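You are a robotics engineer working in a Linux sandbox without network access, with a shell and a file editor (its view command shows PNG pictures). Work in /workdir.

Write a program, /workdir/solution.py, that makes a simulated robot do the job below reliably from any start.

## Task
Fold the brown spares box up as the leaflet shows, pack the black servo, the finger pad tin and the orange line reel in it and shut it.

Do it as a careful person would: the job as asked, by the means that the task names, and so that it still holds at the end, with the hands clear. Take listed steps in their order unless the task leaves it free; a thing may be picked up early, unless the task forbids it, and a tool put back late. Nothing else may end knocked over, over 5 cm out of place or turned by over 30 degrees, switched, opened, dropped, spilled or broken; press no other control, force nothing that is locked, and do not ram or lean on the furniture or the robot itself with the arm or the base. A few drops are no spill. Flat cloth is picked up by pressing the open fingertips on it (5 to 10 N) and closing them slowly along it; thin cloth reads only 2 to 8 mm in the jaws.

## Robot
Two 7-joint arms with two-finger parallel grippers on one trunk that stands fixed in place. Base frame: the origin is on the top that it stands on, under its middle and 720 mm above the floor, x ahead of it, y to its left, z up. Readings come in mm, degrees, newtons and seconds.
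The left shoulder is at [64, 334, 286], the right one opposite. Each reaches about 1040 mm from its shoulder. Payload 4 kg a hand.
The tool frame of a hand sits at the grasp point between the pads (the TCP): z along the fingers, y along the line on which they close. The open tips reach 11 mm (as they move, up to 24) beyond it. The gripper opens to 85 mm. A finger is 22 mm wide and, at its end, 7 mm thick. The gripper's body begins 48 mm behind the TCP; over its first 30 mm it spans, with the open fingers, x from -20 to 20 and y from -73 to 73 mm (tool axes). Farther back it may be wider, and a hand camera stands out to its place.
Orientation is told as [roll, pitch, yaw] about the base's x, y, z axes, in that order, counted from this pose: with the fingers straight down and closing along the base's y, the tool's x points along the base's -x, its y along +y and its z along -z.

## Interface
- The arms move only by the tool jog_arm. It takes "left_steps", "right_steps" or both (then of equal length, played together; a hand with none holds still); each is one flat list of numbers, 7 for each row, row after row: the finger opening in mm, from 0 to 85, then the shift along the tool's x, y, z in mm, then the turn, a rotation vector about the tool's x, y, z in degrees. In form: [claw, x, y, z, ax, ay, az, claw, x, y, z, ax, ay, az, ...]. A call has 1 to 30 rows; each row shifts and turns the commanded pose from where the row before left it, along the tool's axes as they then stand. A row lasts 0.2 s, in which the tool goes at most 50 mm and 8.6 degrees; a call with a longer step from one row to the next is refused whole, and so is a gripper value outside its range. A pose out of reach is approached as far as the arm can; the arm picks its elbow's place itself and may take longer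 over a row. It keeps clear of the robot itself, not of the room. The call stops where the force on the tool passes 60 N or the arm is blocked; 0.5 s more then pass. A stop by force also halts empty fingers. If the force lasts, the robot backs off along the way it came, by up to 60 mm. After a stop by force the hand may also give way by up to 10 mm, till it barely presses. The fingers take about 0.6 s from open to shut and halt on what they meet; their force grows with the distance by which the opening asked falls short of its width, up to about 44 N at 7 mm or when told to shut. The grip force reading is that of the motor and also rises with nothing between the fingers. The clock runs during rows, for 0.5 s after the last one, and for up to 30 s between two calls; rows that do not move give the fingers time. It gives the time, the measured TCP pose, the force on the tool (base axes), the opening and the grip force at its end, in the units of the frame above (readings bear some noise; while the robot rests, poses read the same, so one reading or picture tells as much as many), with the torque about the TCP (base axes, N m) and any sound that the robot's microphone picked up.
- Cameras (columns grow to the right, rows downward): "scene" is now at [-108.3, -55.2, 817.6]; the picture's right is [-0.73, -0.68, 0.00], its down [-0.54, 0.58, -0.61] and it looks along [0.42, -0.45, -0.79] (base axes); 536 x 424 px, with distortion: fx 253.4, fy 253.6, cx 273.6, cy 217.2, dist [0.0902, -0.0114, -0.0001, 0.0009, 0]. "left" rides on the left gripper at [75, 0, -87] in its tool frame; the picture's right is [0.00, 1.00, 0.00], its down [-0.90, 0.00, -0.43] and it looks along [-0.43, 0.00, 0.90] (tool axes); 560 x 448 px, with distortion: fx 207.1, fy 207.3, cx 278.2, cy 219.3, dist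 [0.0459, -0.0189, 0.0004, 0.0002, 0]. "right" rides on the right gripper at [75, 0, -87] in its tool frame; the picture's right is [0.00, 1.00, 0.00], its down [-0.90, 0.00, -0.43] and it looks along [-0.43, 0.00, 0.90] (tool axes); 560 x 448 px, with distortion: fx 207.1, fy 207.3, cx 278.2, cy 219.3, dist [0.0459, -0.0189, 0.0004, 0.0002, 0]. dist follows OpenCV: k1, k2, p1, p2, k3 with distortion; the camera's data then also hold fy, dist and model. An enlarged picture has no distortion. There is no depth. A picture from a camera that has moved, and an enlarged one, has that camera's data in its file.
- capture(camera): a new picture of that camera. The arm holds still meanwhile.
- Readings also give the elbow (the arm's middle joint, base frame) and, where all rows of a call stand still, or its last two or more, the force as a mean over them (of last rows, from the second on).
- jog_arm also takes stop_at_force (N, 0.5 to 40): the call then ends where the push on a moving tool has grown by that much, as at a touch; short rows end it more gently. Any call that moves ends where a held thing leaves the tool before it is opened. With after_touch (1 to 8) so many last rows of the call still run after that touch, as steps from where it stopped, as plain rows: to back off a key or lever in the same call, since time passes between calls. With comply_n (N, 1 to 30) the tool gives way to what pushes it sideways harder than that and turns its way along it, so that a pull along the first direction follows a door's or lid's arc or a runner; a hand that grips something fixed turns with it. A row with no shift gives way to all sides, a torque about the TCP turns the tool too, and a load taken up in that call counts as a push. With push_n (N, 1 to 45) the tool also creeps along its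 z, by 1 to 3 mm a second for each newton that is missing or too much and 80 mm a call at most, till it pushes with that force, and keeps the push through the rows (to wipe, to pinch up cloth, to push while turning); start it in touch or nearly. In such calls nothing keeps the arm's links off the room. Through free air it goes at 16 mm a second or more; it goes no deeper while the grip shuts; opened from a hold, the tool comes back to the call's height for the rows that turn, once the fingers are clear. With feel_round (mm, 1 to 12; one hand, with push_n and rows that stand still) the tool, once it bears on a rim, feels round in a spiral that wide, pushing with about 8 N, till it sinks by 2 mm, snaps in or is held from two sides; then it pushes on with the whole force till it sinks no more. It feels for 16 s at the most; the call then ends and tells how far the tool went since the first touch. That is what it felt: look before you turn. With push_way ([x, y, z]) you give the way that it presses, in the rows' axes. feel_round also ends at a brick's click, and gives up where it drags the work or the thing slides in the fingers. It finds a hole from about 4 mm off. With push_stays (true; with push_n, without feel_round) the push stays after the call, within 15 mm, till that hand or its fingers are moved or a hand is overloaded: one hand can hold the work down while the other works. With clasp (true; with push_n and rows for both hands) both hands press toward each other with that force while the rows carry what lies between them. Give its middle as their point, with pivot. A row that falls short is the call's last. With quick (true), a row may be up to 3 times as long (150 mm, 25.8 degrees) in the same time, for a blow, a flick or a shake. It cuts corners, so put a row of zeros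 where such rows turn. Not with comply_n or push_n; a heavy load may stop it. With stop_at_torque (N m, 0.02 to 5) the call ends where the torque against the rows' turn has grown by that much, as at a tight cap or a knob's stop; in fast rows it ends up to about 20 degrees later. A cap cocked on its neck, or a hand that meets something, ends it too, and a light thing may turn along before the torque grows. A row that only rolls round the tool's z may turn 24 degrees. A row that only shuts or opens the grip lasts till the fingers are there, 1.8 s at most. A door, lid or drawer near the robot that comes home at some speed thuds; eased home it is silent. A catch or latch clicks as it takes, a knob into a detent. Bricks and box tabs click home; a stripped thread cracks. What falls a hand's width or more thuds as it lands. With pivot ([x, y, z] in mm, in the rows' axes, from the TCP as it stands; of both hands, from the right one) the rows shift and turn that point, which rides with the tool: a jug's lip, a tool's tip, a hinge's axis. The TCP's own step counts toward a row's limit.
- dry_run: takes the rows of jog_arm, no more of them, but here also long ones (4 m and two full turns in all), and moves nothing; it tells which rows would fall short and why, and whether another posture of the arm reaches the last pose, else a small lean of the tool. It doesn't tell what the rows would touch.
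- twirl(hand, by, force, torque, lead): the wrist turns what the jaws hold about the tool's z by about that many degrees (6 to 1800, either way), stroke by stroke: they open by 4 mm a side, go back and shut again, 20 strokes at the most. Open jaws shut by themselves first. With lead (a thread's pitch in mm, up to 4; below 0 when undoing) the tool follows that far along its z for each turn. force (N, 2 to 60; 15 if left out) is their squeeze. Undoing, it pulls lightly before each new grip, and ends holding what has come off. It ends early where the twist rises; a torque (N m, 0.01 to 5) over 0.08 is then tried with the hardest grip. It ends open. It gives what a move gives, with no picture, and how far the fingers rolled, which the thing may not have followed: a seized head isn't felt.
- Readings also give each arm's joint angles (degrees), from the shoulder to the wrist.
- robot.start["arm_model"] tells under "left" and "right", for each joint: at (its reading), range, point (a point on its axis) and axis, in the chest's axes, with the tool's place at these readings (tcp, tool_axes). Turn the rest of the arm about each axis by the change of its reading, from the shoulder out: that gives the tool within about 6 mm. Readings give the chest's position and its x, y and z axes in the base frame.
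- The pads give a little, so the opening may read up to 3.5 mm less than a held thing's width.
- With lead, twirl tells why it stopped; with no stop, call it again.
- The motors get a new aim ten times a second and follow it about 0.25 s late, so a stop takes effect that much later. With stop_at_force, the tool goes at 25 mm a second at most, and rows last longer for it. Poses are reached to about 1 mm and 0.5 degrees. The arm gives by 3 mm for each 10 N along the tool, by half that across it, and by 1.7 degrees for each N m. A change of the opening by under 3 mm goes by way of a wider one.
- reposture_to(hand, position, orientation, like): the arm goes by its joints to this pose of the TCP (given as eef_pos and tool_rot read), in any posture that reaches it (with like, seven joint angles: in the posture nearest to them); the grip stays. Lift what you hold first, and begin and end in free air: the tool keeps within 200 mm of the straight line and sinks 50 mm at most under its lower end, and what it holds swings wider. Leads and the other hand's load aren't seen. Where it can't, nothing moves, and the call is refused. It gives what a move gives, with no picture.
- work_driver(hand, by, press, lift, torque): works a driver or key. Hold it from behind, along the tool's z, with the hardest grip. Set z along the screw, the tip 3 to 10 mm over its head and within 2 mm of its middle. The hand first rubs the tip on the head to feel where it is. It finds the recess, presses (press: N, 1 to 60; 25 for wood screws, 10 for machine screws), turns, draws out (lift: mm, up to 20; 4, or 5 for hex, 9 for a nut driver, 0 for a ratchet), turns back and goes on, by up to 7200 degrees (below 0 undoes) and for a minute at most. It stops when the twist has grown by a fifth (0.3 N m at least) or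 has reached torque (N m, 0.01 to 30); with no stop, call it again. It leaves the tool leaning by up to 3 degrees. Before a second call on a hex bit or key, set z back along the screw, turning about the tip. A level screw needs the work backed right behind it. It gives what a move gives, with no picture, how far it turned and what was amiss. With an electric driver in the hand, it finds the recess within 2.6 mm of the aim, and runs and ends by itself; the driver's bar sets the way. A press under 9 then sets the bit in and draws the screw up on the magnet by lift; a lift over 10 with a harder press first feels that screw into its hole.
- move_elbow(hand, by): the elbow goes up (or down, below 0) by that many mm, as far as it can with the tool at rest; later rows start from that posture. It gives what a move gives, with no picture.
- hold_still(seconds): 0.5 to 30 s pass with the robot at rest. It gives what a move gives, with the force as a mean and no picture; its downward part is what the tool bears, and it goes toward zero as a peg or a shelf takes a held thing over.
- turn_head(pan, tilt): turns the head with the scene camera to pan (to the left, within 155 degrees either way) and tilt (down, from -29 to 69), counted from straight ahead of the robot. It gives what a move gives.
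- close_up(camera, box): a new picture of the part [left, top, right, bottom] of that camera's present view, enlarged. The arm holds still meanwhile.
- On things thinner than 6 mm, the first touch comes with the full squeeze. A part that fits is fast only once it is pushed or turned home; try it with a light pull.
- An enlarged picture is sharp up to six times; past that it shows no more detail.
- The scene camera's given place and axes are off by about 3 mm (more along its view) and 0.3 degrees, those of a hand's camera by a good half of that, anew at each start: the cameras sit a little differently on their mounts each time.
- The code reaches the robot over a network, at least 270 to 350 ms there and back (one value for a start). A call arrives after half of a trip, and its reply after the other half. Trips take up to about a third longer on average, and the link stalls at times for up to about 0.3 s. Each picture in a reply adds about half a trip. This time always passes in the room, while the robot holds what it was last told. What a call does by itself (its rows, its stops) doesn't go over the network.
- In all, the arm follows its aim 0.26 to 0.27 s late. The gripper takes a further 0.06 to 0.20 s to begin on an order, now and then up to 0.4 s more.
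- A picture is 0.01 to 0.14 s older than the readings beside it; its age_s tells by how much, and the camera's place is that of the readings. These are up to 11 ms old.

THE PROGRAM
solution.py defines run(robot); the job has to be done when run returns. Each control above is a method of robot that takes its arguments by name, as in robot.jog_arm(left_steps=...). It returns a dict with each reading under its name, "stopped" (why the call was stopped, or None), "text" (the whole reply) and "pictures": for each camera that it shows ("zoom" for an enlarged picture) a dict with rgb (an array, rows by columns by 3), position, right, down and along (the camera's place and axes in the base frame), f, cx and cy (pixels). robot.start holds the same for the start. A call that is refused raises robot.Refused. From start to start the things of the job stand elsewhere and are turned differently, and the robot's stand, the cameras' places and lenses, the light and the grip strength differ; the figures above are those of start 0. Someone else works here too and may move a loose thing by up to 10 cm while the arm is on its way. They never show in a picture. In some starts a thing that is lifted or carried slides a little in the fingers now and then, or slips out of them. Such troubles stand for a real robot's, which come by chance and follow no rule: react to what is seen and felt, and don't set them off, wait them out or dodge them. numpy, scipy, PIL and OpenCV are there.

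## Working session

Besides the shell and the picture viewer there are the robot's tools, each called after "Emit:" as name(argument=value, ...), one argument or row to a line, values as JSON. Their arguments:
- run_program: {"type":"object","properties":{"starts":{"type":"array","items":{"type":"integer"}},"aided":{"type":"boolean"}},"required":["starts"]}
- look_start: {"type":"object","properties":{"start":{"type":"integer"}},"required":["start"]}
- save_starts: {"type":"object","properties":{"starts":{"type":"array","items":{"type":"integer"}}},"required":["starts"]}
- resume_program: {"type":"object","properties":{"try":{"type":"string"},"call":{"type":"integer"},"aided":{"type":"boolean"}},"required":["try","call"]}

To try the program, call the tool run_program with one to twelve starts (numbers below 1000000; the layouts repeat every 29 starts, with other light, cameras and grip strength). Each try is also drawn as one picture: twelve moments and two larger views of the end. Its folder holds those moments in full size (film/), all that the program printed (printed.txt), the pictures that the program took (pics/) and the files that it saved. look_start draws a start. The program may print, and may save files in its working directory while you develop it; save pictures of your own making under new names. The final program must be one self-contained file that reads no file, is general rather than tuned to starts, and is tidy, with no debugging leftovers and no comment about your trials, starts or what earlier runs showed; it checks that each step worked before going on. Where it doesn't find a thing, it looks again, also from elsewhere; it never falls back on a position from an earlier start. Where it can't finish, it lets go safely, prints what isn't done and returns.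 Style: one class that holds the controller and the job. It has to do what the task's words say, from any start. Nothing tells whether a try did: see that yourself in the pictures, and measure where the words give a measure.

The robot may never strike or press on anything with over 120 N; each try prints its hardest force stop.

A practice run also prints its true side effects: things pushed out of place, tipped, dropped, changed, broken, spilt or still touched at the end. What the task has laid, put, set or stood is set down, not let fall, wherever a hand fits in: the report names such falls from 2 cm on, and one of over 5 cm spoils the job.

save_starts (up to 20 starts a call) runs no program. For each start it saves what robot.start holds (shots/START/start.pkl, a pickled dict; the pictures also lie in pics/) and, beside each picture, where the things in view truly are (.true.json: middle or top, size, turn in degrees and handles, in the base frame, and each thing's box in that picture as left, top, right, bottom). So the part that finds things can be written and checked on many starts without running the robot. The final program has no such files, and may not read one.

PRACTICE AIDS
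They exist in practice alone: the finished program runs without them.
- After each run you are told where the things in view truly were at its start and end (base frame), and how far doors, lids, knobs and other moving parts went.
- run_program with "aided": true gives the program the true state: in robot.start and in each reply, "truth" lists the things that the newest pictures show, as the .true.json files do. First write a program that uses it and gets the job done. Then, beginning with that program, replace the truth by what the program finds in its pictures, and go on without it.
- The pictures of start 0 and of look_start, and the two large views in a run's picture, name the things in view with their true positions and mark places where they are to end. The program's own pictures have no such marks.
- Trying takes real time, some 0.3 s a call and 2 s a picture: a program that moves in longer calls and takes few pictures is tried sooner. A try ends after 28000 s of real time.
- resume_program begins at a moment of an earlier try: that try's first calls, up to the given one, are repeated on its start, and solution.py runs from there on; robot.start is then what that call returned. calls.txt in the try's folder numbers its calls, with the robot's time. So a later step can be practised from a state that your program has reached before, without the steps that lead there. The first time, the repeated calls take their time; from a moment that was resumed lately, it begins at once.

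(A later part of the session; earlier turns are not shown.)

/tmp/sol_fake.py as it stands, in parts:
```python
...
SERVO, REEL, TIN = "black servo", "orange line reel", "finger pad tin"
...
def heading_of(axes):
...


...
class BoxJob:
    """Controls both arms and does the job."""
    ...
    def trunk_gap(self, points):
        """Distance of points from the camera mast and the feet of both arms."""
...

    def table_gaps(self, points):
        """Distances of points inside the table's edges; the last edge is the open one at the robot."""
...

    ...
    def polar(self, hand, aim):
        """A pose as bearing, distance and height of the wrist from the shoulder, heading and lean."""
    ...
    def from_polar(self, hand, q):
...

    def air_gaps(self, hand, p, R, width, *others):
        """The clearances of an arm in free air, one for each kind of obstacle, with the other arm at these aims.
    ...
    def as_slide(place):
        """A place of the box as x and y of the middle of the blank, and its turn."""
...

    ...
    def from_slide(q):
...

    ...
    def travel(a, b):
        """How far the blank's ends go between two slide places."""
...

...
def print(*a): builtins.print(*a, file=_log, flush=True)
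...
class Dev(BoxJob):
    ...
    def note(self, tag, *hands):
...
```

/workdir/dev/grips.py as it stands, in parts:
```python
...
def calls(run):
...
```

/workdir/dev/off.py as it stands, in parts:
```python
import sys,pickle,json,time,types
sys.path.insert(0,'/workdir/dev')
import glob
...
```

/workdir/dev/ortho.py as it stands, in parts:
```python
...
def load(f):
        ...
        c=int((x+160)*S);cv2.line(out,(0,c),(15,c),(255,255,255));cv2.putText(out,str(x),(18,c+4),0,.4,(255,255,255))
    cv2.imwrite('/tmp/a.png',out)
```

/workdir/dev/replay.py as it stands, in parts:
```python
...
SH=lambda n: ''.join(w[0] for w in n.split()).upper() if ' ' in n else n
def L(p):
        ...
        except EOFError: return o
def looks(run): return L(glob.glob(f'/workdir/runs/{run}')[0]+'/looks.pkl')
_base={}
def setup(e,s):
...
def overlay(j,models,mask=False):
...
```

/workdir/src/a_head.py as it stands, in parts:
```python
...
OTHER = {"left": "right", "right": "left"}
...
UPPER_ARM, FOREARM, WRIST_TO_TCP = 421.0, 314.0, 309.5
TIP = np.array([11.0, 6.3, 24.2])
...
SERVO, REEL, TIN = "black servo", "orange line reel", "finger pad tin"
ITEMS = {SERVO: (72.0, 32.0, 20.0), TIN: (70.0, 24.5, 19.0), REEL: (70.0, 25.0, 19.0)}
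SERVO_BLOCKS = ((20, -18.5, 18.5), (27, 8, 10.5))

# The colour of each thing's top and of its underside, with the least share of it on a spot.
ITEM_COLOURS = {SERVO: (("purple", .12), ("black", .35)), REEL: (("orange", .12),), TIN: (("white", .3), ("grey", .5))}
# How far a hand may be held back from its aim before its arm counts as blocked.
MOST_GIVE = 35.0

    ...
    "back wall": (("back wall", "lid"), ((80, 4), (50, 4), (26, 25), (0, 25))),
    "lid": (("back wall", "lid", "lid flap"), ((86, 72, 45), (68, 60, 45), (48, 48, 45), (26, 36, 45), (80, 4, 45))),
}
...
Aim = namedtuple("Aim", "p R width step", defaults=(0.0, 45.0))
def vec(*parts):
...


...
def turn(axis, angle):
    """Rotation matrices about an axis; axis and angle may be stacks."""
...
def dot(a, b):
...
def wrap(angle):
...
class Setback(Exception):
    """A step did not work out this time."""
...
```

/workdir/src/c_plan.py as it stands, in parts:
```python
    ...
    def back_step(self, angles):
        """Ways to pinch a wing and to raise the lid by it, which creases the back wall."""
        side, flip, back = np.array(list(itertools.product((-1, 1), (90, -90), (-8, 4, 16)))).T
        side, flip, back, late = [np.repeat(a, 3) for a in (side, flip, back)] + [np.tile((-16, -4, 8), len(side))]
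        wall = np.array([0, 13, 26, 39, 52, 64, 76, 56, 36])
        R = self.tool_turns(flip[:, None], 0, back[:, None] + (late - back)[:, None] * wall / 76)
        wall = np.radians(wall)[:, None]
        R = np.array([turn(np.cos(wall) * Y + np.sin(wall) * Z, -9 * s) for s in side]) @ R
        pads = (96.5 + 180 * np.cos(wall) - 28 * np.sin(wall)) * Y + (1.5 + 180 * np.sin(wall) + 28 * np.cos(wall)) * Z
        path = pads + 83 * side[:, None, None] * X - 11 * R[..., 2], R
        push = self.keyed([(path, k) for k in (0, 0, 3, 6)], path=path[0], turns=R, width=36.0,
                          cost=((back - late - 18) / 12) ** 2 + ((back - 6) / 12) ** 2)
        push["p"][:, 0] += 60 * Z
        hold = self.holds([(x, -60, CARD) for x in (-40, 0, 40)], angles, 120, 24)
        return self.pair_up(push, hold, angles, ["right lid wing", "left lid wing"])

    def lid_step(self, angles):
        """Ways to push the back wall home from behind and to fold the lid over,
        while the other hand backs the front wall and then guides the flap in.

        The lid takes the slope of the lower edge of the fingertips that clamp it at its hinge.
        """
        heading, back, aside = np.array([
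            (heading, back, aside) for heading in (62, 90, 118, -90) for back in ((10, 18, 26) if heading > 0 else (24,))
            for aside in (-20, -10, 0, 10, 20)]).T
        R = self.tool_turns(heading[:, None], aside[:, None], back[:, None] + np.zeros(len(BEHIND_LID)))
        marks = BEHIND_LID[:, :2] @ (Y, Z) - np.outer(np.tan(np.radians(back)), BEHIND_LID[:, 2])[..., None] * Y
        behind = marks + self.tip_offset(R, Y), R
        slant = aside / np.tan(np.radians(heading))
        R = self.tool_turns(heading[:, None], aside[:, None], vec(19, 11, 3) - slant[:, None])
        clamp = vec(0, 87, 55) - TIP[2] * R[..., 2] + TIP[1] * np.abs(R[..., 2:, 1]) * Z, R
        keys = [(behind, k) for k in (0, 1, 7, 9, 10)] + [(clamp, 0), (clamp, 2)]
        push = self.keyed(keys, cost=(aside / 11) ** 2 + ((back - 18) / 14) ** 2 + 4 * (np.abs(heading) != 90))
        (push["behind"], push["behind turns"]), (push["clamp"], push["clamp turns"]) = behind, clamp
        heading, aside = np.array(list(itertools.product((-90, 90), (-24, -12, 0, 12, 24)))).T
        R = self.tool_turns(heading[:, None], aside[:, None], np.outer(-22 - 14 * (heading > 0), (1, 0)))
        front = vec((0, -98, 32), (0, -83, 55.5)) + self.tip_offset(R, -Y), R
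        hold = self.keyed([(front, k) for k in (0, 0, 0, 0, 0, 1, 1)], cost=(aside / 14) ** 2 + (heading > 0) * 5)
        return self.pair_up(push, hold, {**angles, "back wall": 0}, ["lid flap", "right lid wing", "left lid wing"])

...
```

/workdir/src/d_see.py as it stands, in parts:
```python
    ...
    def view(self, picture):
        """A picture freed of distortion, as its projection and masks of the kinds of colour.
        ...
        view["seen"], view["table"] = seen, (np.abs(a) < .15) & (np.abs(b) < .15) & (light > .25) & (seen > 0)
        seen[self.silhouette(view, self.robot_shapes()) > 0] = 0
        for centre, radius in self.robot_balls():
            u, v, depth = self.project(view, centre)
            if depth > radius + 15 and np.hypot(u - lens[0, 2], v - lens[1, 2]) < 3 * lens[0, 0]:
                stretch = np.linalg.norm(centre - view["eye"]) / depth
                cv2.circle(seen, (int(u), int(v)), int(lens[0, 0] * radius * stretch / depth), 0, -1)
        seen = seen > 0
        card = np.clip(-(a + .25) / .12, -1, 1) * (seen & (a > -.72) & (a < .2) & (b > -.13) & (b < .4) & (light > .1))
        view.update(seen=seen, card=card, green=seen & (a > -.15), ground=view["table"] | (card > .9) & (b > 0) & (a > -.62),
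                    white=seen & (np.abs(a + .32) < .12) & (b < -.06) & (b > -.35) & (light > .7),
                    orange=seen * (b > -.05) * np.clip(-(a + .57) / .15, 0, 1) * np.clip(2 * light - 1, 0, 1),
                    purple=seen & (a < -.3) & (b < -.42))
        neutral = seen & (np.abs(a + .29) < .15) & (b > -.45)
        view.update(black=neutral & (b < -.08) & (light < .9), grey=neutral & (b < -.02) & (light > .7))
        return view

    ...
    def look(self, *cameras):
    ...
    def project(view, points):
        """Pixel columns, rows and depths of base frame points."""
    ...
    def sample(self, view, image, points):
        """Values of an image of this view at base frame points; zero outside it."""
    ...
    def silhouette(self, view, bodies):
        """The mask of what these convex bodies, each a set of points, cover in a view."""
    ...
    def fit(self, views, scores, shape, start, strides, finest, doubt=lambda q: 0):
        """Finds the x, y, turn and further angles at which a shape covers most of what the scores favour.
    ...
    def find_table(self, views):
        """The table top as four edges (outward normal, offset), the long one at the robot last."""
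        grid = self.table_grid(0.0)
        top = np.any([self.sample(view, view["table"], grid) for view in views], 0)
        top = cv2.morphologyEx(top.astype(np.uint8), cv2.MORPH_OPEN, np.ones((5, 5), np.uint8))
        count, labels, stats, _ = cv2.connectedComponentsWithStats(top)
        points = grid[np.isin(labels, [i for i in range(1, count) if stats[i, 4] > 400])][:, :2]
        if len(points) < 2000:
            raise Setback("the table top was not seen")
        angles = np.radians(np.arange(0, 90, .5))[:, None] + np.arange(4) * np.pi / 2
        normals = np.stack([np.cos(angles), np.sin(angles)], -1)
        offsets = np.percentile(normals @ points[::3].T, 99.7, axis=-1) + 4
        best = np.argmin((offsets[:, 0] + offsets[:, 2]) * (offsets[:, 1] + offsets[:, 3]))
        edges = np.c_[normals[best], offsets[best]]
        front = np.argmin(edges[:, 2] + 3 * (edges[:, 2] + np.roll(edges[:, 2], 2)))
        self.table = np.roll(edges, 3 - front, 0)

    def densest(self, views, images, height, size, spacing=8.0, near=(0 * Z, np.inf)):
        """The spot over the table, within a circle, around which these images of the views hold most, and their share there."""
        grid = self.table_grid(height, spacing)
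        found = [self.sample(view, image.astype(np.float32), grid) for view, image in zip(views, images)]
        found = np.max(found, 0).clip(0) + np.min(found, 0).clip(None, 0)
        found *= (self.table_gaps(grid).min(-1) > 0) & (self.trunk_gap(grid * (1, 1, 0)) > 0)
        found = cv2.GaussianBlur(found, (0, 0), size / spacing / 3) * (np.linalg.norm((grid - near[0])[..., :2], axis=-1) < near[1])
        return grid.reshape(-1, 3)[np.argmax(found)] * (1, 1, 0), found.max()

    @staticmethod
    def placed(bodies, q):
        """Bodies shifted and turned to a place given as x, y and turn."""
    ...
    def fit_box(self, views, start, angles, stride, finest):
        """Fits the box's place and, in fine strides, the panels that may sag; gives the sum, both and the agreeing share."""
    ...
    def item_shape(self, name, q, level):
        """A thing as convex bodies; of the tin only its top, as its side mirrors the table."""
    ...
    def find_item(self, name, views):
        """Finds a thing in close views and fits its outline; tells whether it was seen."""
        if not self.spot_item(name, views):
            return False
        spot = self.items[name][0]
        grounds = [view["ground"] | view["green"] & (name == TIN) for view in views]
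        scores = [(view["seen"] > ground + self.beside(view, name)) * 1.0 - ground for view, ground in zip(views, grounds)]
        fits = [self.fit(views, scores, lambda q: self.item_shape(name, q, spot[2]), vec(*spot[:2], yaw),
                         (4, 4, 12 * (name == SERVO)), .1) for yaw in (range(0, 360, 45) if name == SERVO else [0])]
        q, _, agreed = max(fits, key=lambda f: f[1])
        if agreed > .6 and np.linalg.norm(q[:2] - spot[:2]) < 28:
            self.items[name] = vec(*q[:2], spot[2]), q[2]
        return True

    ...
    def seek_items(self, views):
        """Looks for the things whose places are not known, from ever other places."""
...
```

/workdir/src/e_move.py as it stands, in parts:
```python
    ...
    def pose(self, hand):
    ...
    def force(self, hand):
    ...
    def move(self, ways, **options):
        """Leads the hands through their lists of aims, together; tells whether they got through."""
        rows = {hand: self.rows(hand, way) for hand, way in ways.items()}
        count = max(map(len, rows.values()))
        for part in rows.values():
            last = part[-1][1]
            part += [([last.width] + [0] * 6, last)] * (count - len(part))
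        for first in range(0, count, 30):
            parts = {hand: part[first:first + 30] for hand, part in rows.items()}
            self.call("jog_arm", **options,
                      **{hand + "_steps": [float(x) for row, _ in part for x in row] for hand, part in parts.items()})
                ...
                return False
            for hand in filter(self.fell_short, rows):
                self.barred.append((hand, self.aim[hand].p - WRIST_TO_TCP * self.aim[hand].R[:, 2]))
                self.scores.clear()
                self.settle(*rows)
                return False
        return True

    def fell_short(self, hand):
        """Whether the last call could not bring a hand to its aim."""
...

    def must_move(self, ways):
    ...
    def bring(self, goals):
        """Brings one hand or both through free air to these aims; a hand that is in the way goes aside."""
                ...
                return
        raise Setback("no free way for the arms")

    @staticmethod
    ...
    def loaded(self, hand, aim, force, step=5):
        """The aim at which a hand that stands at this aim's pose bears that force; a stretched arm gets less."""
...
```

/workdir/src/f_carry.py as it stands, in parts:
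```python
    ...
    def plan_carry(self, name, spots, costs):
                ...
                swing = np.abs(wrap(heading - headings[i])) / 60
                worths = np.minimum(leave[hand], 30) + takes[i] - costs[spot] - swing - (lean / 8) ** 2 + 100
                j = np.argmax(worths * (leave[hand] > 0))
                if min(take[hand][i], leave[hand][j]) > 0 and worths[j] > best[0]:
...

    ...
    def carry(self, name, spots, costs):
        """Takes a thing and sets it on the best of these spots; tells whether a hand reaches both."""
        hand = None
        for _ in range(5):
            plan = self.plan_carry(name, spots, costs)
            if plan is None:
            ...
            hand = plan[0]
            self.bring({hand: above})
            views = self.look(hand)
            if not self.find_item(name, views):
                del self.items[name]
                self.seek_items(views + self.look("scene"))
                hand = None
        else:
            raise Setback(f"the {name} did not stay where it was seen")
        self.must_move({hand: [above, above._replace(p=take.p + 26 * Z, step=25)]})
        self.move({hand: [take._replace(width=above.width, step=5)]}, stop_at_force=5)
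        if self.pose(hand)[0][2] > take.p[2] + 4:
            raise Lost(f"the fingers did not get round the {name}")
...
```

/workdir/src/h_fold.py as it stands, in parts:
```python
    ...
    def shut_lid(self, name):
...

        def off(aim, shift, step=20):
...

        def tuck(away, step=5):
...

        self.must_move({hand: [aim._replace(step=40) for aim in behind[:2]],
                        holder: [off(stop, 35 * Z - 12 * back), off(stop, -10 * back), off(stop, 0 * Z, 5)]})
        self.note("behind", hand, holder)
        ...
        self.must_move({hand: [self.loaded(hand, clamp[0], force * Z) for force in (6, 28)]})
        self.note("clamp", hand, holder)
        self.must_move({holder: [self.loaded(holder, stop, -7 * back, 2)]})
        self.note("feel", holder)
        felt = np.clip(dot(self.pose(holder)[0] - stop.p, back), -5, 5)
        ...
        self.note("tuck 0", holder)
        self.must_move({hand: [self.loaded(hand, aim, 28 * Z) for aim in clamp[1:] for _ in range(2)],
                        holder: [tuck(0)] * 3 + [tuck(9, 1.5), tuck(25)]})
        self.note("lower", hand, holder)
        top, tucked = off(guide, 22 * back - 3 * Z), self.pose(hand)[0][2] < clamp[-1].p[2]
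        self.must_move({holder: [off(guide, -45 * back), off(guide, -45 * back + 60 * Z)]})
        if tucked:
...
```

```bash
cd /workdir; python - <<'E'
import sys; sys.path.insert(0,'dev'); from ed import sub
sub('src/a_head.py','''SERVO_BLOCKS = ((20, -18.5, 18.5), (27, 8, 10.5))
''','''SERVO_BLOCKS = ((20, -18.5, 18.5), (27, 8, 10.5))
SERVO_LABEL = np.array([(x, y, 20) for x in (-15.5, 15.5) for y in (-16.5, 6)])
''')
sub('src/d_see.py','''        fits = [self.fit(views, scores, lambda q: self.item_shape(name, q, spot[2]), vec(*spot[:2], yaw),
                         (4, 4, 12 * (name == SERVO)), .1) for yaw in (range(0, 360, 45) if name == SERVO else [0])]
        q, _, agreed = max(fits, key=lambda f: f[1])
        if agreed > .6 and''','''
        def off_label(q):
            label = self.placed([SERVO_LABEL + spot[2] * Z], q)
            return 5 * sum(np.count_nonzero(view["purple"] > self.silhouette(view, label)) for view in views if name == SERVO)

        fits = [self.fit(views, scores, lambda q: self.item_shape(name, q, spot[2]), vec(*spot[:2], yaw),
                         (4, 4, 12 * (name == SERVO)), .1, off_label) for yaw in (range(0, 360, 45) if name == SERVO else [0])]
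        q, _, agreed = max(fits, key=lambda f: f[1])
        if agreed > .35 and''',
'''        found = np.max(found, 0).clip(0) + np.min(found, 0).clip(None, 0)
        found *= (self.table_gaps(grid).min(-1) > 0) & (self.trunk_gap(grid * (1, 1, 0)) > 0)
        found = cv2.GaussianBlur(found, (0, 0), size / spacing / 3) * (np.linalg.norm((grid - near[0])[..., :2], axis=-1) < near[1])
''','''        found = np.max(found, 0).clip(0) + np.min(found, 0).clip(None, 0)
        free = (self.table_gaps(grid).min(-1) > 0) & (self.trunk_gap(grid * (1, 1, 0)) > 0)
        found, free = (cv2.GaussianBlur(np.float32(image), (0, 0), size / spacing / 3) for image in (found * free, free))
        found = found / np.maximum(free, .4) * (np.linalg.norm((grid - near[0])[..., :2], axis=-1) < near[1])
''')
E
cat > /tmp/servo.py <<'E'
import sys; sys.path.insert(0,'/workdir/dev')
from replay import *
import glob,re
R=[]
for d in sorted(glob.glob('/workdir/runs/'+sys.argv[1])):
    if not os.path.exists(d+'/looks.pkl'): continue
    s=int(re.findall(r'(\d+)$',d)[0]); k={}
    for e in L(d+'/looks.pkl'):
        if e[1]=='item' and e[4][0] in e[5]:
            N=e[4][0]; k[N]=k.get(N,0)+1
            if k[N]>6: continue
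            j=setup(e,s); T=e[5][N]; t=np.array(T['centre'][:2])
            if not j.find_item(N,j.views): print(d[-12:],e[0],N,'not seen'); continue
            c,yaw=j.items[N]; loc=(c[:2]-t)@turn(Z,T['yaw'])[:2,:2]; a=wrap(yaw-T['yaw'])*(N==SERVO)
            R.append((list(ITEMS).index(N),*loc,a))
            if np.hypot(*loc)>5.5 or abs(a)>8: print(d[-12:],e[0],N[-5:],loc.round(),round(a),T['tilt'])
R=np.array(R)
for k in (0,1,2): r=R[R[:,0]==k,1:]; print(k,len(r),np.median(r,0).round(1),np.percentile(np.abs(r),90,axis=0).round(1))
E
cat dev/off.py | head -8; python /tmp/servo.py '066*' > /tmp/s1.txt & python /tmp/servo.py '065*' > /tmp/s2.txt; wait; cat /tmp/s1.txt /tmp/s2.txt
```

```text
import sys,pickle,json,time,types
sys.path.insert(0,'/workdir/dev')
import glob
src=''.join(open(f).read() for f in sorted(glob.glob('/workdir/src/*.py')))
exec(src)
from maps import truth
np.set_printoptions(precision=1,suppress=True,linewidth=200)
def job(s):
/066_start13 69 finger pad tin not seen
/066_start13 75 finger pad tin not seen
/066_start13 87 finger pad tin not seen
/066_start13 93 finger pad tin not seen
/066_start13 106 finger pad tin not seen
s/066_start2 275  reel [ 1. -6.] 0 0
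0 58 [-0.8 -1.4  0.5] [2.8 2.7 2.5]
1 40 [-0.2 -0.1  0. ] [2.2 2.2 0. ]
2 38 [-0.6 -1.1  0. ] [1.7 4.  0. ]
s/065_start1 260 finger pad tin not seen
s/065_start1 271 finger pad tin not seen
/065_start22 228 servo [2. 0.] 176 180
/065_start22 248 servo [1. 1.] 178 180
/065_start22 259 servo [1. 1.] 180 180
0 36 [-0.4 -0.8  0.2] [2.8 2.1 2.5]
1 24 [-0.4 -0.3  0. ] [2.7 3.1 0. ]
2 22 [ 0.1 -1.   0. ] [1.5 3.  0. ]
```

```bash
cd /workdir; cat > /tmp/v1.py <<'E'
import sys; sys.path.insert(0,'/workdir/dev')
from replay import *
ims=[]
E=[(e,13) for e in looks('066_start13') if e[1]=='item' and e[4][0]==TIN and e[0] in (69,75,110)]+[(e,1) for e in looks('065_start1') if e[1]=='item' and e[0] in (260,265)]
for e,s in E:
    j=setup(e,s); p=j.pics[0]; v=j.views[0]; c=vec(*e[5][TIN]['centre'][:2],19) if s==1 else vec(58,-285,19)
    im=overlay(j,[]); u,w,d=j.project(v,c); u,w=int(u),int(w)
    m=np.dstack([v['seen']*120,v['white']*255,v['grey']*255]).astype(np.uint8)
    cut=lambda a:cv2.resize(a[max(w-40,0):w+40,max(u-40,0):u+40],(300,300),interpolation=cv2.INTER_CUBIC)
    ims.append(np.vstack([cut(im),cut(m)]))
    print(c,j.densest(j.views,[v['white']],19,45,4.0,(c,35)),j.densest(j.views,[v['grey']],19,45,4.0,(c,35)))
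cv2.imwrite('/tmp/a.png',np.hstack(ims))
E
python /tmp/v1.py
```

```text
[  58. -285.   19.] (array([  52., -266.,    0.]), np.float32(0.045420874)) (array([  56., -266.,    0.]), np.float32(0.06540295))
[  58. -285.   19.] (array([  52., -266.,    0.]), np.float32(0.025626533)) (array([  52., -266.,    0.]), np.float32(0.025626533))
[  58. -285.   19.] (array([  60., -282.,    0.]), np.float32(0.23363245)) (array([  60., -282.,    0.]), np.float32(0.25569168))
[  41. -266.   19.] (array([ -500., -1150.,     0.]), np.float32(0.0)) (array([ -500., -1150.,     0.]), np.float32(0.0))
[  41. -266.   19.] (array([  32., -254.,    0.]), np.float32(0.40775603)) (array([  32., -254.,    0.]), np.float32(0.42467877))
```

View /tmp/a.png

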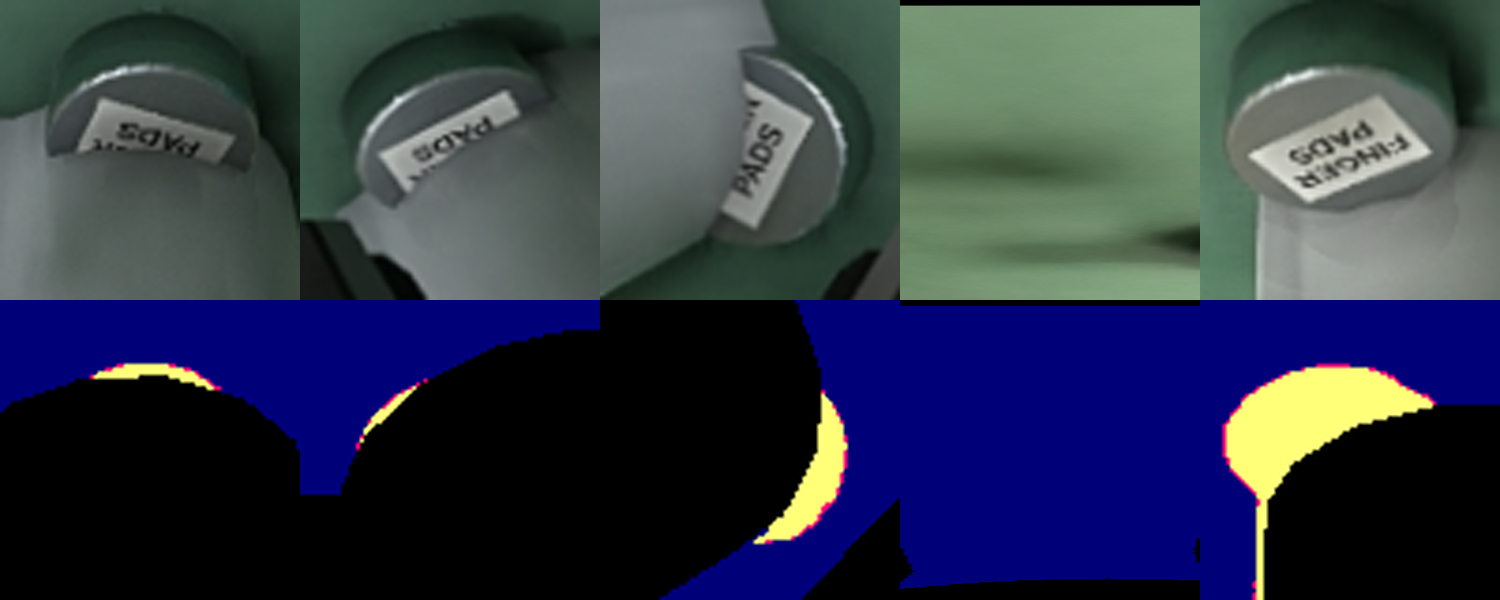

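```bash
cd /workdir; cat > /tmp/v1.py <<'E'
import sys; sys.path.insert(0,'/workdir/dev')
from replay import *
ims=[]
for s,n in ((4,275),(1,337)):
    e=[e for e in looks(f'066_start{s}') if e[1]=='box' and e[0]==n][0]
    j=setup(e,s); q=j.as_slide(j.place); print(j.guesses)
    w,q2,ang,ag=j.fit_box(j.views,q,j.guesses[0],4,.5); tq=j.as_slide(j.tp); print(q,q2,tq,ag,{SH(k):(round(v),round(j.true.get(k,0))) for k,v in ang.items()})
    ims.append(overlay(j,[(q2,ang,(0,0,255)),(tq,j.true,(0,255,0))],True))
cv2.imwrite('/tmp/a.png',np.vstack(ims))
E
python /tmp/v1.py; cat runs/066*/log.txt | grep ' box \[.*err' | awk '{print}' | sed 's/.*err \[ *\([-0-9.]*\) *\([-0-9.]*\) *\] *\([-0-9.]*\).*/\1 \2 \3/' | python -c "
import sys,numpy as np
a=np.abs(np.loadtxt(sys.stdin)); print(len(a),np.percentile(a,(50,90,97,99,100),axis=0))"
```

```text
[{'right side': 90, 'right front ear': 90, 'right back ear': 90, 'left side': 90, 'left front ear': 90, 'left back ear': 90, 'front wall': 90, 'wall top': 90, 'inner wall': 90, 'right lid wing': 100, 'left lid wing': 100, 'lid flap': 58, 'back wall': 24, 'lid': 5}, {'right side': 90, 'right front ear': 90, 'right back ear': 90, 'left side': 90, 'left front ear': 90, 'left back ear': 90, 'front wall': 90, 'wall top': 90, 'inner wall': 90, 'right lid wing': 100, 'left lid wing': 100, 'lid flap': 58, 'back wall': 80, 'lid': 4}, {'right side': 90, 'right front ear': 90, 'right back ear': 90, 'left side': 90, 'left front ear': 90, 'left back ear': 90, 'front wall': 90, 'wall top': 90, 'inner wall': 90, 'right lid wing': 100, 'left lid wing': 100, 'lid flap': 58, 'back wall': 50, 'lid': 4}, {'right side': 90, 'right front ear': 90, 'right back ear': 90, 'left side': 90, 'left front ear': 90, 'left back ear': 90, 'front wall': 90, 'wall top':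 90, 'inner wall': 90, 'right lid wing': 100, 'left lid wing': 100, 'lid flap': 58, 'back wall': 26, 'lid': 25}]
[ 416.2 -333.4   66.4] [ 405.7 -328.4   65.8] [ 417.6 -333.6   67. ] 0.960281340904706 {'RS': (90, 90), 'RFE': (90, 90), 'RBE': (90, 87), 'LS': (90, 89), 'LFE': (90, 90), 'LBE': (90, 84), 'FW': (90, 89), 'WT': (90, 88), 'IW': (90, 91), 'RLW': (100, 99), 'LLW': (100, 99), 'LF': (56, 34), 'BW': (24, 28), 'lid': (11, 4)}
[{'right side': 90, 'right front ear': 90, 'right back ear': 90, 'left side': 90, 'left front ear': 90, 'left back ear': 90, 'front wall': 90, 'wall top': 90, 'inner wall': 90, 'right lid wing': 100, 'left lid wing': 100, 'lid flap': 58, 'back wall': 24, 'lid': 5}, {'right side': 90, 'right front ear': 90, 'right back ear': 90, 'left side': 90, 'left front ear': 90, 'left back ear': 90, 'front wall': 90, 'wall top': 90, 'inner wall': 90, 'right lid wing': 100, 'left lid wing': 100, 'lid flap': 58, 'back wall': 80, 'lid': 4}, {'right side': 90, 'right front ear': 90, 'right back ear': 90, 'left side': 90, 'left front ear': 90, 'left back ear': 90, 'front wall': 90, 'wall top': 90, 'inner wall': 90, 'right lid wing': 100, 'left lid wing': 100, 'lid flap': 58, 'back wall': 50, 'lid': 4}, {'right side': 90, 'right front ear': 90, 'right back ear': 90, 'left side': 90, 'left front ear': 90, 'left back ear': 90, 'front wall': 90, 'wall top': 90, 'inner wall': 90, 'right lid wing': 100, 'left lid wing': 100, 'lid flap': 58, 'back wall': 26, 'lid': 25}]
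[ 342.  -144.    39.8] [ 336.  -133.    39.2] [ 340.6 -144.4   40. ] 0.9422496951201962 {'RS': (90, 89), 'RFE': (90, 90), 'RBE': (90, 88), 'LS': (90, 89), 'LFE': (90, 90), 'LBE': (90, 89), 'FW': (90, 89), 'WT': (90, 90), 'IW': (90, 89), 'RLW': (100, 99), 'LLW': (100, 98), 'LF': (58, 46), 'BW': (30, 29), 'lid': (5, 4)}
363 [[ 0.9    1.1    0.2  ]
 [ 2.38   2.8    0.6  ]
 [ 3.1    4.342  0.9  ]
 [ 3.414  6.428  1.2  ]
 [ 4.    13.     1.4  ]]Traceback (most recent call last):
  File "/tmp/v1.py", line 9, in <module>
    cv2.imwrite('/tmp/a.png',np.vstack(ims))
                             ~~~~~~~~~^^^^^
    return _nx.concatenate(arrs, 0, dtype=dtype, casting=casting)
           ~~~~~~~~~~~~~~~^^^^^^^^^^^^^^^^^^^^^^^^^^^^^^^^^^^^^^^
ValueError: all the input array dimensions except for the concatenation axis must match exactly, but along dimension 1, the array at index 0 has size 1120 and the array at index 1 has size 1680
```

View /tmp/a.png

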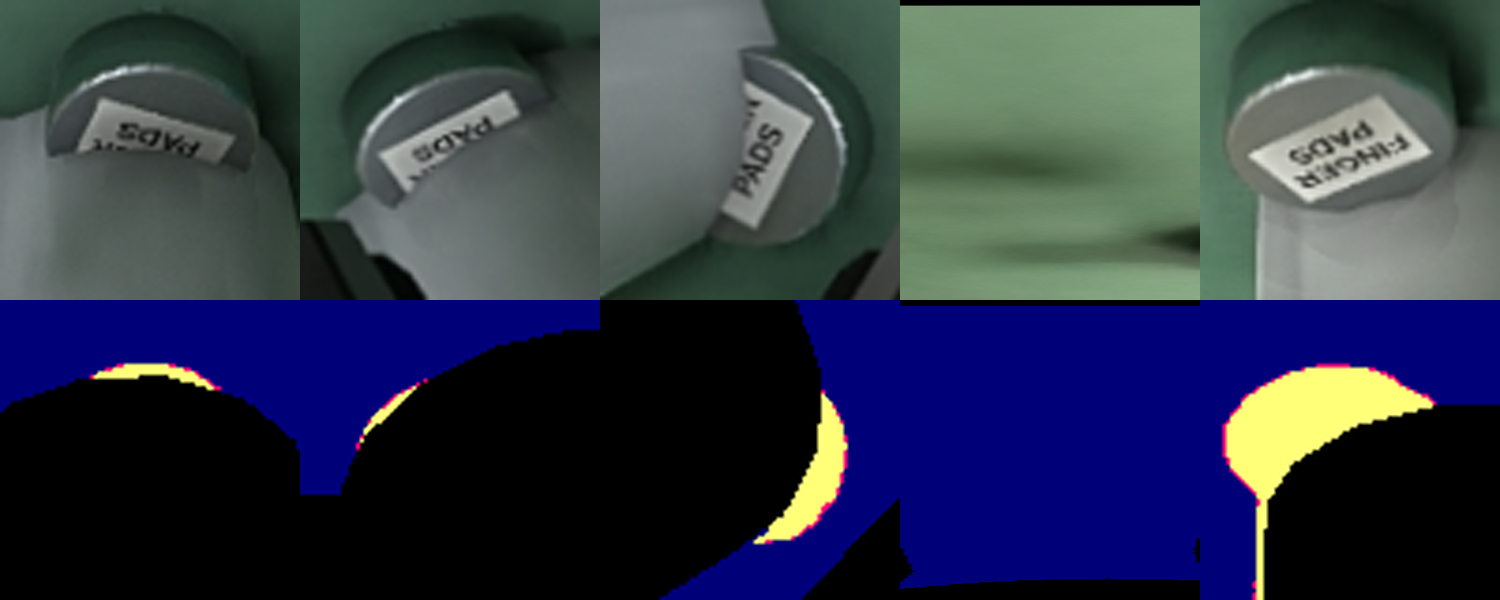

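```bash
cd /workdir; sed -i 's/; print(j.guesses)//; s/True))$/True)[:,:1120])/; s/; print(q,q2.*$//' /tmp/v1.py; python /tmp/v1.py
```

```text
(no output)
```

View /tmp/a.png

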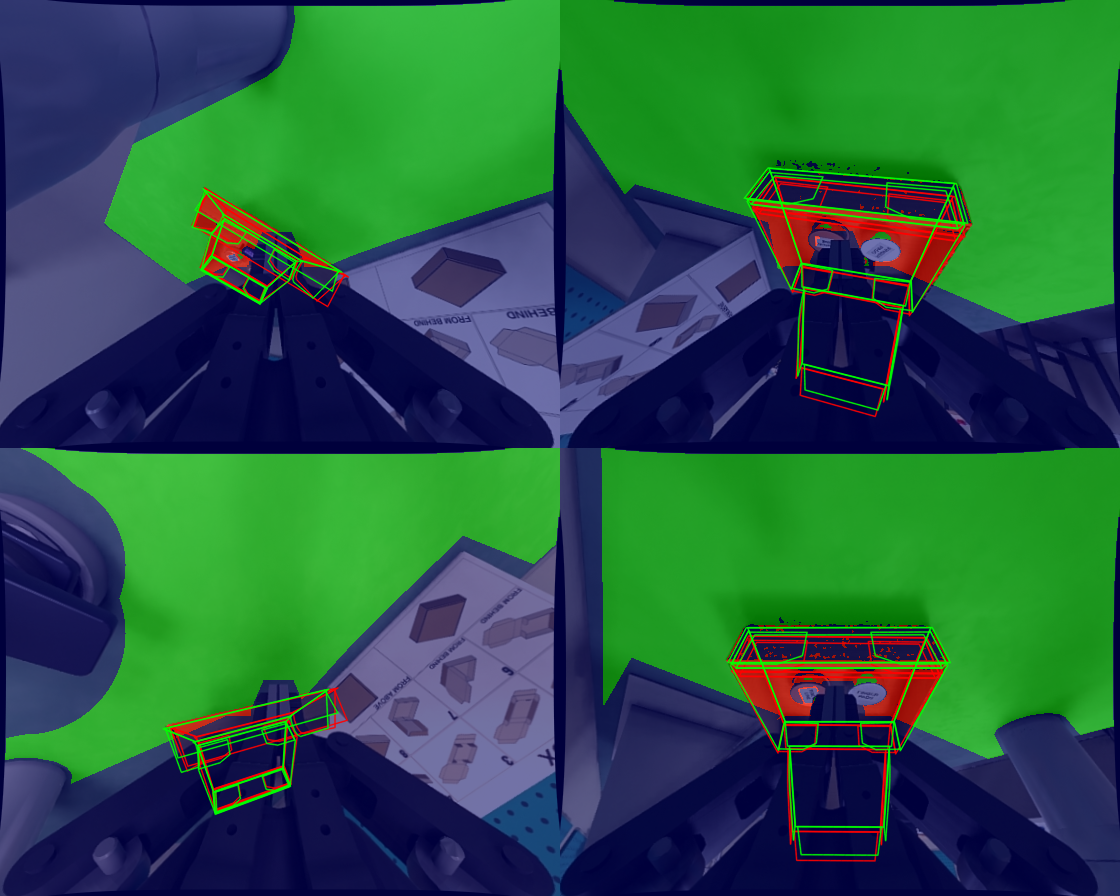

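```bash
cd /workdir; cat > /tmp/v2.py <<'E'
import sys; sys.path.insert(0,'/workdir/dev')
from replay import *
for s,n in ((4,275),(1,337),(15,327),(10,287),(2,293)):
    e=[e for e in looks(f'066_start{s}') if e[1]=='box' and e[0]==n][0]
    j=setup(e,s); o,B=j.tp
    for p,v in list(zip(j.pics,j.views))[:2]:
        if ((v['eye']-o)@B)[1]>0: continue
        lens=np.array([(p['f'],0,p['cx']),(0,p.get('fy',p['f']),p['cy']),(0,0,1)])
        rgb=cv2.undistort(cv2.GaussianBlur(p['rgb'].astype(np.float32),(0,0),.7)+4,lens,vec(*p['dist'])); rgb=np.maximum(rgb,4)
        a,b=np.log(rgb[...,1]/rgb[...,0]),np.log(rgb[...,1]/rgb[...,2]); g=(a>.18)&(a<.55)&(b>.1)&(rgb[...,1]>45); a0,b0,g0=[np.median(c[g]) for c in (a,b,rgb[...,1])]
        print(s,round(a0,2),round(b0,2),round(g0))
        for y,z in ((-98,40),(-98,20),(-98,8),(-104,0),(-112,0),(-130,0)):
            pts=o+np.array([(x,y,z) for x in range(-60,61,5)])@B.T
            print('  ',y,z,*[f"{np.median(j.sample(v,im,pts)):.2f}±{np.std(j.sample(v,im,pts)):.2f}" for im in (a-a0,b-b0,rgb.max(-1)/g0)],[round(np.median(j.sample(v,rgb[...,k],pts))) for k in range(3)])
E
python /tmp/v2.py
```

```text
4 0.36 0.16 107
   -98 40 -0.42±0.01 0.45±0.01 0.46±0.01 [49, 46, 25]
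   -98 20 -0.42±0.01 0.45±0.02 0.37±0.01 [39, 37, 20]
   -98 8 -0.41±0.02 0.48±0.03 0.23±0.01 [25, 24, 12]
   -104 0 0.18±0.03 0.27±0.02 0.23±0.01 [14, 24, 16]
   -112 0 0.07±0.03 0.11±0.02 0.42±0.02 [29, 45, 34]
   -130 0 0.02±0.03 0.01±0.02 0.92±0.06 [67, 98, 82]
1 0.34 0.26 107
   -98 40 -0.42±0.01 0.42±0.01 0.50±0.02 [53, 49, 25]
   -98 20 -0.43±0.02 0.44±0.02 0.41±0.01 [43, 40, 20]
   -98 8 -0.43±0.02 0.46±0.03 0.27±0.01 [29, 27, 13]
   -104 0 0.15±0.02 0.27±0.03 0.23±0.01 [15, 24, 15]
   -112 0 0.13±0.02 0.23±0.02 0.32±0.01 [21, 34, 21]
   -130 0 -0.00±0.02 0.01±0.02 0.74±0.02 [57, 80, 61]
15 0.29 0.25 110
   -98 40 -0.45±0.01 0.45±0.02 0.50±0.01 [55, 47, 23]
   -98 20 -0.45±0.01 0.48±0.02 0.39±0.01 [43, 37, 18]
   -98 8 -0.46±0.02 0.49±0.03 0.26±0.01 [29, 25, 12]
   -104 0 0.10±0.03 0.30±0.04 0.22±0.00 [16, 24, 14]
   -112 0 0.05±0.03 0.18±0.03 0.35±0.01 [28, 38, 25]
   -130 0 -0.02±0.02 -0.01±0.01 0.94±0.03 [79, 104, 81]
10 0.29 0.21 101
   -98 40 -0.43±0.01 0.50±0.02 0.43±0.01 [43, 38, 19]
   -98 20 -0.43±0.01 0.54±0.02 0.35±0.01 [35, 30, 14]
   -98 8 -0.43±0.03 0.51±0.04 0.22±0.00 [22, 19, 9]
   -104 0 0.10±0.03 0.27±0.05 0.19±0.01 [13, 19, 12]
   -112 0 0.02±0.03 0.07±0.02 0.42±0.02 [31, 43, 33]
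   -130 0 -0.00±0.04 -0.00±0.02 0.96±0.06 [72, 97, 78]
2 0.35 0.25 104
   -98 40 -0.42±0.01 0.45±0.02 0.44±0.01 [46, 43, 21]
   -98 20 -0.41±0.02 0.48±0.02 0.37±0.01 [38, 36, 17]
   -98 8 -0.41±0.02 0.49±0.02 0.26±0.01 [27, 25, 12]
   -104 0 0.17±0.04 0.25±0.03 0.19±0.01 [12, 20, 12]
   -112 0 0.18±0.04 0.28±0.03 0.27±0.01 [17, 28, 17]
   -130 0 0.10±0.02 0.14±0.02 0.49±0.01 [32, 51, 34]
```

```bash
cd /workdir; python - <<'E'
import sys; sys.path.insert(0,'dev'); from ed import sub
sub('src/d_see.py','(a < .2) & (b > -.13) & (b < .4) & (light > .1))','(a < .32) & (b > -.13) & (b < .65) & (light > .1))')
E
cat > dev/boxrep.py <<'E'
import sys; sys.path.insert(0,'/workdir/dev')
from replay import *
import glob,re
R=[]; part=int(sys.argv[2])
for d in sorted(glob.glob('/workdir/runs/'+sys.argv[1]))[part::2]:
    s=int(re.findall(r'(\d+)$',d)[0])
    for e in L(d+'/looks.pkl')[:45]:
        if e[1]!='box' or e[6] is None: continue
        j=setup(e,s); q=j.as_slide(j.place)
        if j.travel(q,j.as_slide(j.tp))>15: continue
        w,q2,ang,ag=j.fit_box(j.views[:len(e[4][0])],q,j.guesses[0],4,.5); o,B=j.from_slide(q2)
        er=(o-j.tp[0])@j.tp[1]; a=wrap(q2[2]-heading_of(j.tp[1])); R.append((abs(er[0]),abs(er[1]),abs(a),100*(1-ag)))
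        if np.hypot(*er[:2])>5: print(d[-8:],e[0],er[:2],round(a,1),round(ag,3),j.done[-1:])
print(len(R),np.percentile(R,(50,90,97,99),axis=0).T.round(1).tolist())
E
python dev/boxrep.py '066*' 0 > /tmp/s1.txt & python dev/boxrep.py '066*' 1 > /tmp/s2.txt; wait; cat /tmp/s1.txt /tmp/s2.txt
```

```text
6_start1 151 [-3.6  5.5] 0.1 0.997 ['left back ear']
_start17 52 [ 3.7 -4.6] 1.1 0.997 []
131 [[1.0, 2.5, 3.1, 3.7], [1.1, 3.1, 4.4, 4.8], [0.2, 0.5, 0.9, 1.1], [0.9, 2.5, 5.7, 8.0]]
_start10 147 [ -5.3 -57.1] -1.3 0.823 ['left back ear']
_start10 309 [ 3.1 -4.2] 0.4 0.958 ['back wall']
6_start2 150 [-2.  -4.9] 0.2 0.983 ['left front ear']
188 [[1.0, 2.5, 3.0, 3.7], [1.2, 2.7, 3.7, 4.4], [0.3, 0.6, 0.9, 1.3], [1.2, 2.4, 4.5, 9.4]]
```

```bash
cd /workdir; cat > /tmp/c.py <<'E'
import sys; sys.path.insert(0,'/workdir/dev')
from replay import *
S=dict(L('runs/066_start10/states.pkl'))
C=L('runs/066_start10/calls.pkl')
for name,a,b,r in C:
    if 'blocked' in str(r.get('stopped')):
        print(np.array(a['left_steps']).reshape(-1,7)[:3],len(a['left_steps'])//7)
        for d in (b,r): print(d['left_eef_pos'],d['left_tool_rot'],d['left_wrist_force'],d['left_joint angles'])
        print(S[141]['aim']['left'][0], r['text'][:300])
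E
python /tmp/c.py; cat runs/066*/log.txt | grep -E "pried|lifted|rolled" | sed 's/.*e\[\([^]]*\)\] F\[\([^]]*\)\] |.*/\1 \2/' | python -c "
import sys,numpy as np
a=np.loadtxt(sys.stdin); n=np.linalg.norm(a[:,:3],axis=1); print(np.sort(n)[-15:].round(1), np.sort(a[:,5])[:15])"; grep -h -E "pried|lifted|upright|over " runs/066*/log.txt | grep -o '| box \[.*' | sed 's/| box \[ *\([-0-9.]*\) *\([-0-9.]*\) *\].*/\1 \2/' | python -c "
import sys,numpy as np
a=np.loadtxt(sys.stdin); print(np.sort(np.linalg.norm(a,axis=1))[-15:].round())"
```

```text
[[0.  0.5 1.5 0.1 0.  0.  0. ]
 [0.  0.5 1.5 0.1 0.  0.  0. ]
 [0.  0.  0.  0.  0.  0.  0. ]] 29
[416.5, -403.7, 27.9] [-19.1, 26.0, 71.5] [-6.7, 1.4, 28.6] [54.8, 68.2, -20.2, 54.5, 25.3, 28.6, 27.7]
[415.8, -403.6, 28.9] [-19.4, 26.1, 71.4] [-1.5, 1.0, 3.0] [55.0, 67.9, -19.7, 55.1, 25.4, 28.0, 27.2]
[ 417.8 -392.6   -4.6] time: 338.1
left_eef_pos: [415.8, -403.6, 28.9]
left_tool_rot: [-19.4, 26.1, 71.4]
left_wrist_force: [-1.5, 1.0, 3.0]
left_wrist_torque: [0.06, 0.01, 0.01]
left_gripper_width: 0.0
left_grip_force: 31.8
left_joint angles: [55.0, 67.9, -19.7, 55.1, 25.4, 28.0, 27.2]
left_elbow: [287.4, 16.2, 447.0]
ri
[26.7 27.  27.2 29.8 31.6 32.7 33.9 33.9 34.2 34.7 34.7 34.8 34.8 35.
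 35.1] [27. 28. 28. 29. 32. 32. 32. 33. 34. 35. 35. 35. 36. 36. 36.]
[4. 4. 4. 4. 4. 4. 4. 4.]
```

```bash
cd /workdir; python - <<'E'
import sys; sys.path.insert(0,'dev'); from ed import sub
sub('src/a_head.py','MOST_GIVE = 35.0','MOST_GIVE = 32.0')
sub('src/c_plan.py','''(96.5 + 180 * np.cos(wall) - 28 * np.sin(wall)) * Y + (1.5 + 180 * np.sin(wall) + 28 * np.cos(wall)) * Z''','''(96.5 + 196 * np.cos(wall) - 28 * np.sin(wall)) * Y + (1.5 + 196 * np.sin(wall) + 28 * np.cos(wall)) * Z''',
'''clamp = vec(0, 87, 55) - TIP[2] * R[..., 2] + TIP[1] * np.abs(R[..., 2:, 1]) * Z, R''','''clamp = vec(0, 89, 54.5) - TIP[2] * R[..., 2] + TIP[1] * np.clip(8 * R[..., 2:, 1], -1, 1) * R[..., 1], R''')
E
cat > /tmp/b.py <<'E'
import sys; sys.path.insert(0,'/workdir/dev')
from replay import *
for s,f in ((7,'/tmp/fake7'),(11,'/tmp/fake11'),(15,'runs/066_start15')):
    st,goals=L(f+'/brings.pkl')[-1]
    j=BoxJob(types.SimpleNamespace(start=pickle.load(open(f'shots/{s}/start.pkl','rb')))); j.__dict__.update(st); j.aim={h:Aim(*x) for h,x in j.aim.items()}
    for h,g in goals.items():
        g=Aim(*g); o=j.aim[OTHER[h]]
        print(s,h,j.aim[h].p,j.polar(h,j.aim[h]),'->',g.p,j.polar(h,g),'other',o.p)
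        for a in (j.aim[h],g): print('  ',j.air_gaps(h,a.p,a.R,0.,o))
        a,b=j.polar(h,j.aim[h]),j.polar(h,g); q=a+np.linspace(0,1,9)[:,None]*(b-a); print(j.air_gaps(h,*j.from_polar(h,q),0.,o).min(0))
E
python /tmp/b.py
```

```text
7 right [ 557. -625.  101.] [ -30.7  578.   124.6 -121.3   -0.    -0. ] -> [130. 110. 101.] [ 80.9 445.5 124.6  99.1  -0.   -0. ] other [ 365.5 -251.2  109.7]
   [ 53.7 350.7 317.   99.  198.9  49.   33.6 195.4 167. ]
   [ 75.9 109.8  62.7  99.  105.4  49.   61.7 373.7 -20.5]
[ 53.7 -62.1  62.7  99.   51.6  49.   33.6 133.9 -64.2]
11 right [ 578. -392.  101.] [ -6.8 521.7 124.9  80.8   0.   -0. ] -> [100. 140. 101.] [ 85.1 471.5 124.9  34.9  -0.   -0. ] other [ 370.9 -242.7  109.7]
   [ 94.2 189.9 317.   99.  226.6  49.   59.6 131.4 128.3]
   [ 90.3  57.2  47.5  99.  187.1  49.   64.4 405.2 -32.3]
[ 90.3 -61.2  47.5  99.   74.8  49.   59.6 131.4 -66.3]
15 right [ 443.5 -477.   101. ] [-21.  410.7 124.6  21.   -0.   -0. ] -> [130. 170. 101.] [ 82.  504.8 124.6 -52.   -0.   -0. ] other [354.6 -46.  345.6]
   [ 77.9 264.9 296.1  99.  268.1  49.   37.1 223.9]
   [ 97.6  55.9  57.1  99.  151.4  49.   65.1   9.4]
[ 77.9 -54.   57.1  99.   81.8  49.   37.1 -82.4]
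```

```bash
cd /workdir; python - <<'E'
import sys; sys.path.insert(0,'dev'); from ed import sub
sub('src/f_carry.py','''                worths = np.minimum(leave[hand], 30) + takes[i] - costs[spot] - swing - (lean / 8) ** 2 + 100
''','''                x, y, _ = (spots[spot] - self.shoulder[hand]).T
                across = np.maximum(np.degrees(np.arctan2(-y * np.sign(self.shoulder[hand][1]), x)) - 55, 0)
                worths = np.minimum(leave[hand], 30) + takes[i] - costs[spot] - swing - across - (lean / 8) ** 2 + 200
''','''        hand = None
        for _ in range(5):
''','''        hand, steady = None, 0
        for _ in range(6):
''','''            self.bring({hand: above})
            views = self.look(hand)
            if not self.find_item(name, views):
                del self.items[name]
                self.seek_items(views + self.look("scene"))
                hand = None
''','''            self.bring({hand: above})
            if steady == 2:
                break
            views, before = self.look(hand), self.items[name][0]
            if self.find_item(name, views):
                steady = (steady + 1) * (np.linalg.norm(self.items[name][0] - before) < 6)
            else:
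                del self.items[name]
                self.seek_items(views + self.look("scene"))
                hand, steady = None, 0
''')
sub('src/e_move.py','''            for hand in filter(self.fell_short, rows):
                self.barred.append((hand, self.aim[hand].p - WRIST_TO_TCP * self.aim[hand].R[:, 2]))
                self.scores.clear()
''','''            for hand in filter(self.fell_short, rows):
                self.bar(hand, self.aim[hand])
''','''    def fell_short(self, hand):''','''    def bar(self, hand, aim):
        """Keeps later plans away from an aim that a hand could not get to."""
        self.barred.append((hand, aim.p - WRIST_TO_TCP * aim.R[:, 2]))
        self.scores.clear()

    def fell_short(self, hand):''','''                return
        raise Setback("no free way for the arms")''','''                return
        for hand, goal in goals.items():
            self.bar(hand, goal)
        raise Setback("no free way for the arms")''')
sub('src/h_fold.py','''holder: [off(stop, 35 * Z - 12 * back), off(stop, -10 * back), off(stop, 0 * Z, 5)]})''','''holder: [off(stop, 35 * Z - 20 * back), off(stop, -20 * back), off(stop, 0 * Z, 5)]})''',
'''        self.note("clamp", hand, holder)
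''','''        self.note("clamp", hand, holder)
        self.guesses = [guess for guess in self.guesses if guess["lid"] > 25]
''','''        self.must_move({hand: [self.loaded(hand, aim, 28 * Z) for aim in clamp[1:] for _ in range(2)],
                        holder: [tuck(0)] * 3 + [tuck(9, 1.5), tuck(25)]})
        self.note("lower", hand, holder)
        top, tucked = off(guide, 22 * back - 3 * Z), self.pose(hand)[0][2] < clamp[-1].p[2]
''','''        top, tucked = off(guide, 22 * back - 3 * Z), dot(self.force(holder), back) > -10
        if tucked:
            self.must_move({hand: [self.loaded(hand, aim, 28 * Z) for aim in clamp[1:] for _ in range(2)],
                            holder: [tuck(0)] * 3 + [tuck(9, 1.5), tuck(25)]})
            self.note("lower", hand, holder)
            tucked = self.pose(hand)[0][2] < clamp[-1].p[2] - .5
''')
sub('src/a_head.py','''((86, 72, 45), (68, 60, 45), (48, 48, 45), (26, 36, 45), (80, 4, 45))''','''((86, 72, 45), (68, 60, 45), (50, 52, 45), (50, 55, 8), (26, 36, 45), (80, 4, 45))''')
E
sed -n '/def shut_lid/,/def stays/p' src/h_fold.py | sed -n '14,50p'
```

```text
        self.must_move({hand: [aim._replace(step=40) for aim in behind[:2]],
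                        holder: [off(stop, 35 * Z - 20 * back), off(stop, -20 * back), off(stop, 0 * Z, 5)]})
        self.note("behind", hand, holder)
        for way in (behind[2:8], behind[8:]) if self.angles["lid"] < 25 else (behind[-1:],):
            self.must_move({hand: way})
            self.note("raise", hand, holder)
        self.must_move({hand: [self.loaded(hand, clamp[0], force * Z) for force in (6, 28)]})
        self.note("clamp", hand, holder)
        self.guesses = [guess for guess in self.guesses if guess["lid"] > 25]
        self.must_move({holder: [self.loaded(holder, stop, -7 * back, 2)]})
        self.note("feel", holder)
        felt = np.clip(dot(self.pose(holder)[0] - stop.p, back), -5, 5)
        guide = off(guide, felt * back)
        self.must_move({holder: [off(stop, -35 * back), off(guide, -50 * back, 30), tuck(20, 10)]})
        self.note("tuck 20", holder)
        self.must_move({holder: [tuck(0, 4)]})
        self.note("tuck 0", holder)
        top, tucked = off(guide, 22 * back - 3 * Z), dot(self.force(holder), back) > -10
        if tucked:
            self.must_move({hand: [self.loaded(hand, aim, 28 * Z) for aim in clamp[1:] for _ in range(2)],
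                            holder: [tuck(0)] * 3 + [tuck(9, 1.5), tuck(25)]})
            self.note("lower", hand, holder)
            tucked = self.pose(hand)[0][2] < clamp[-1].p[2] - .5
        self.must_move({holder: [off(guide, -45 * back), off(guide, -45 * back + 60 * Z)]})
        if tucked:
            self.must_move({holder: [off(top, 60 * Z)]})
            self.move({holder: [off(top, 10 * Z, 5)]}, stop_at_force=3.5)
            self.note("felt", hand, holder)
            tucked = self.pose(holder)[0][2] < top.p[2] + 15
        if tucked:
            self.must_move({holder: [self.loaded(holder, top, 12 * Z)] * 10})
            self.note("press", hand, holder)
        self.lift_off(hand, holder)
        if not tucked:
            self.guesses.append(self.guesses.pop(0))
            raise Setback("the flap did not go in behind the front wall")
```

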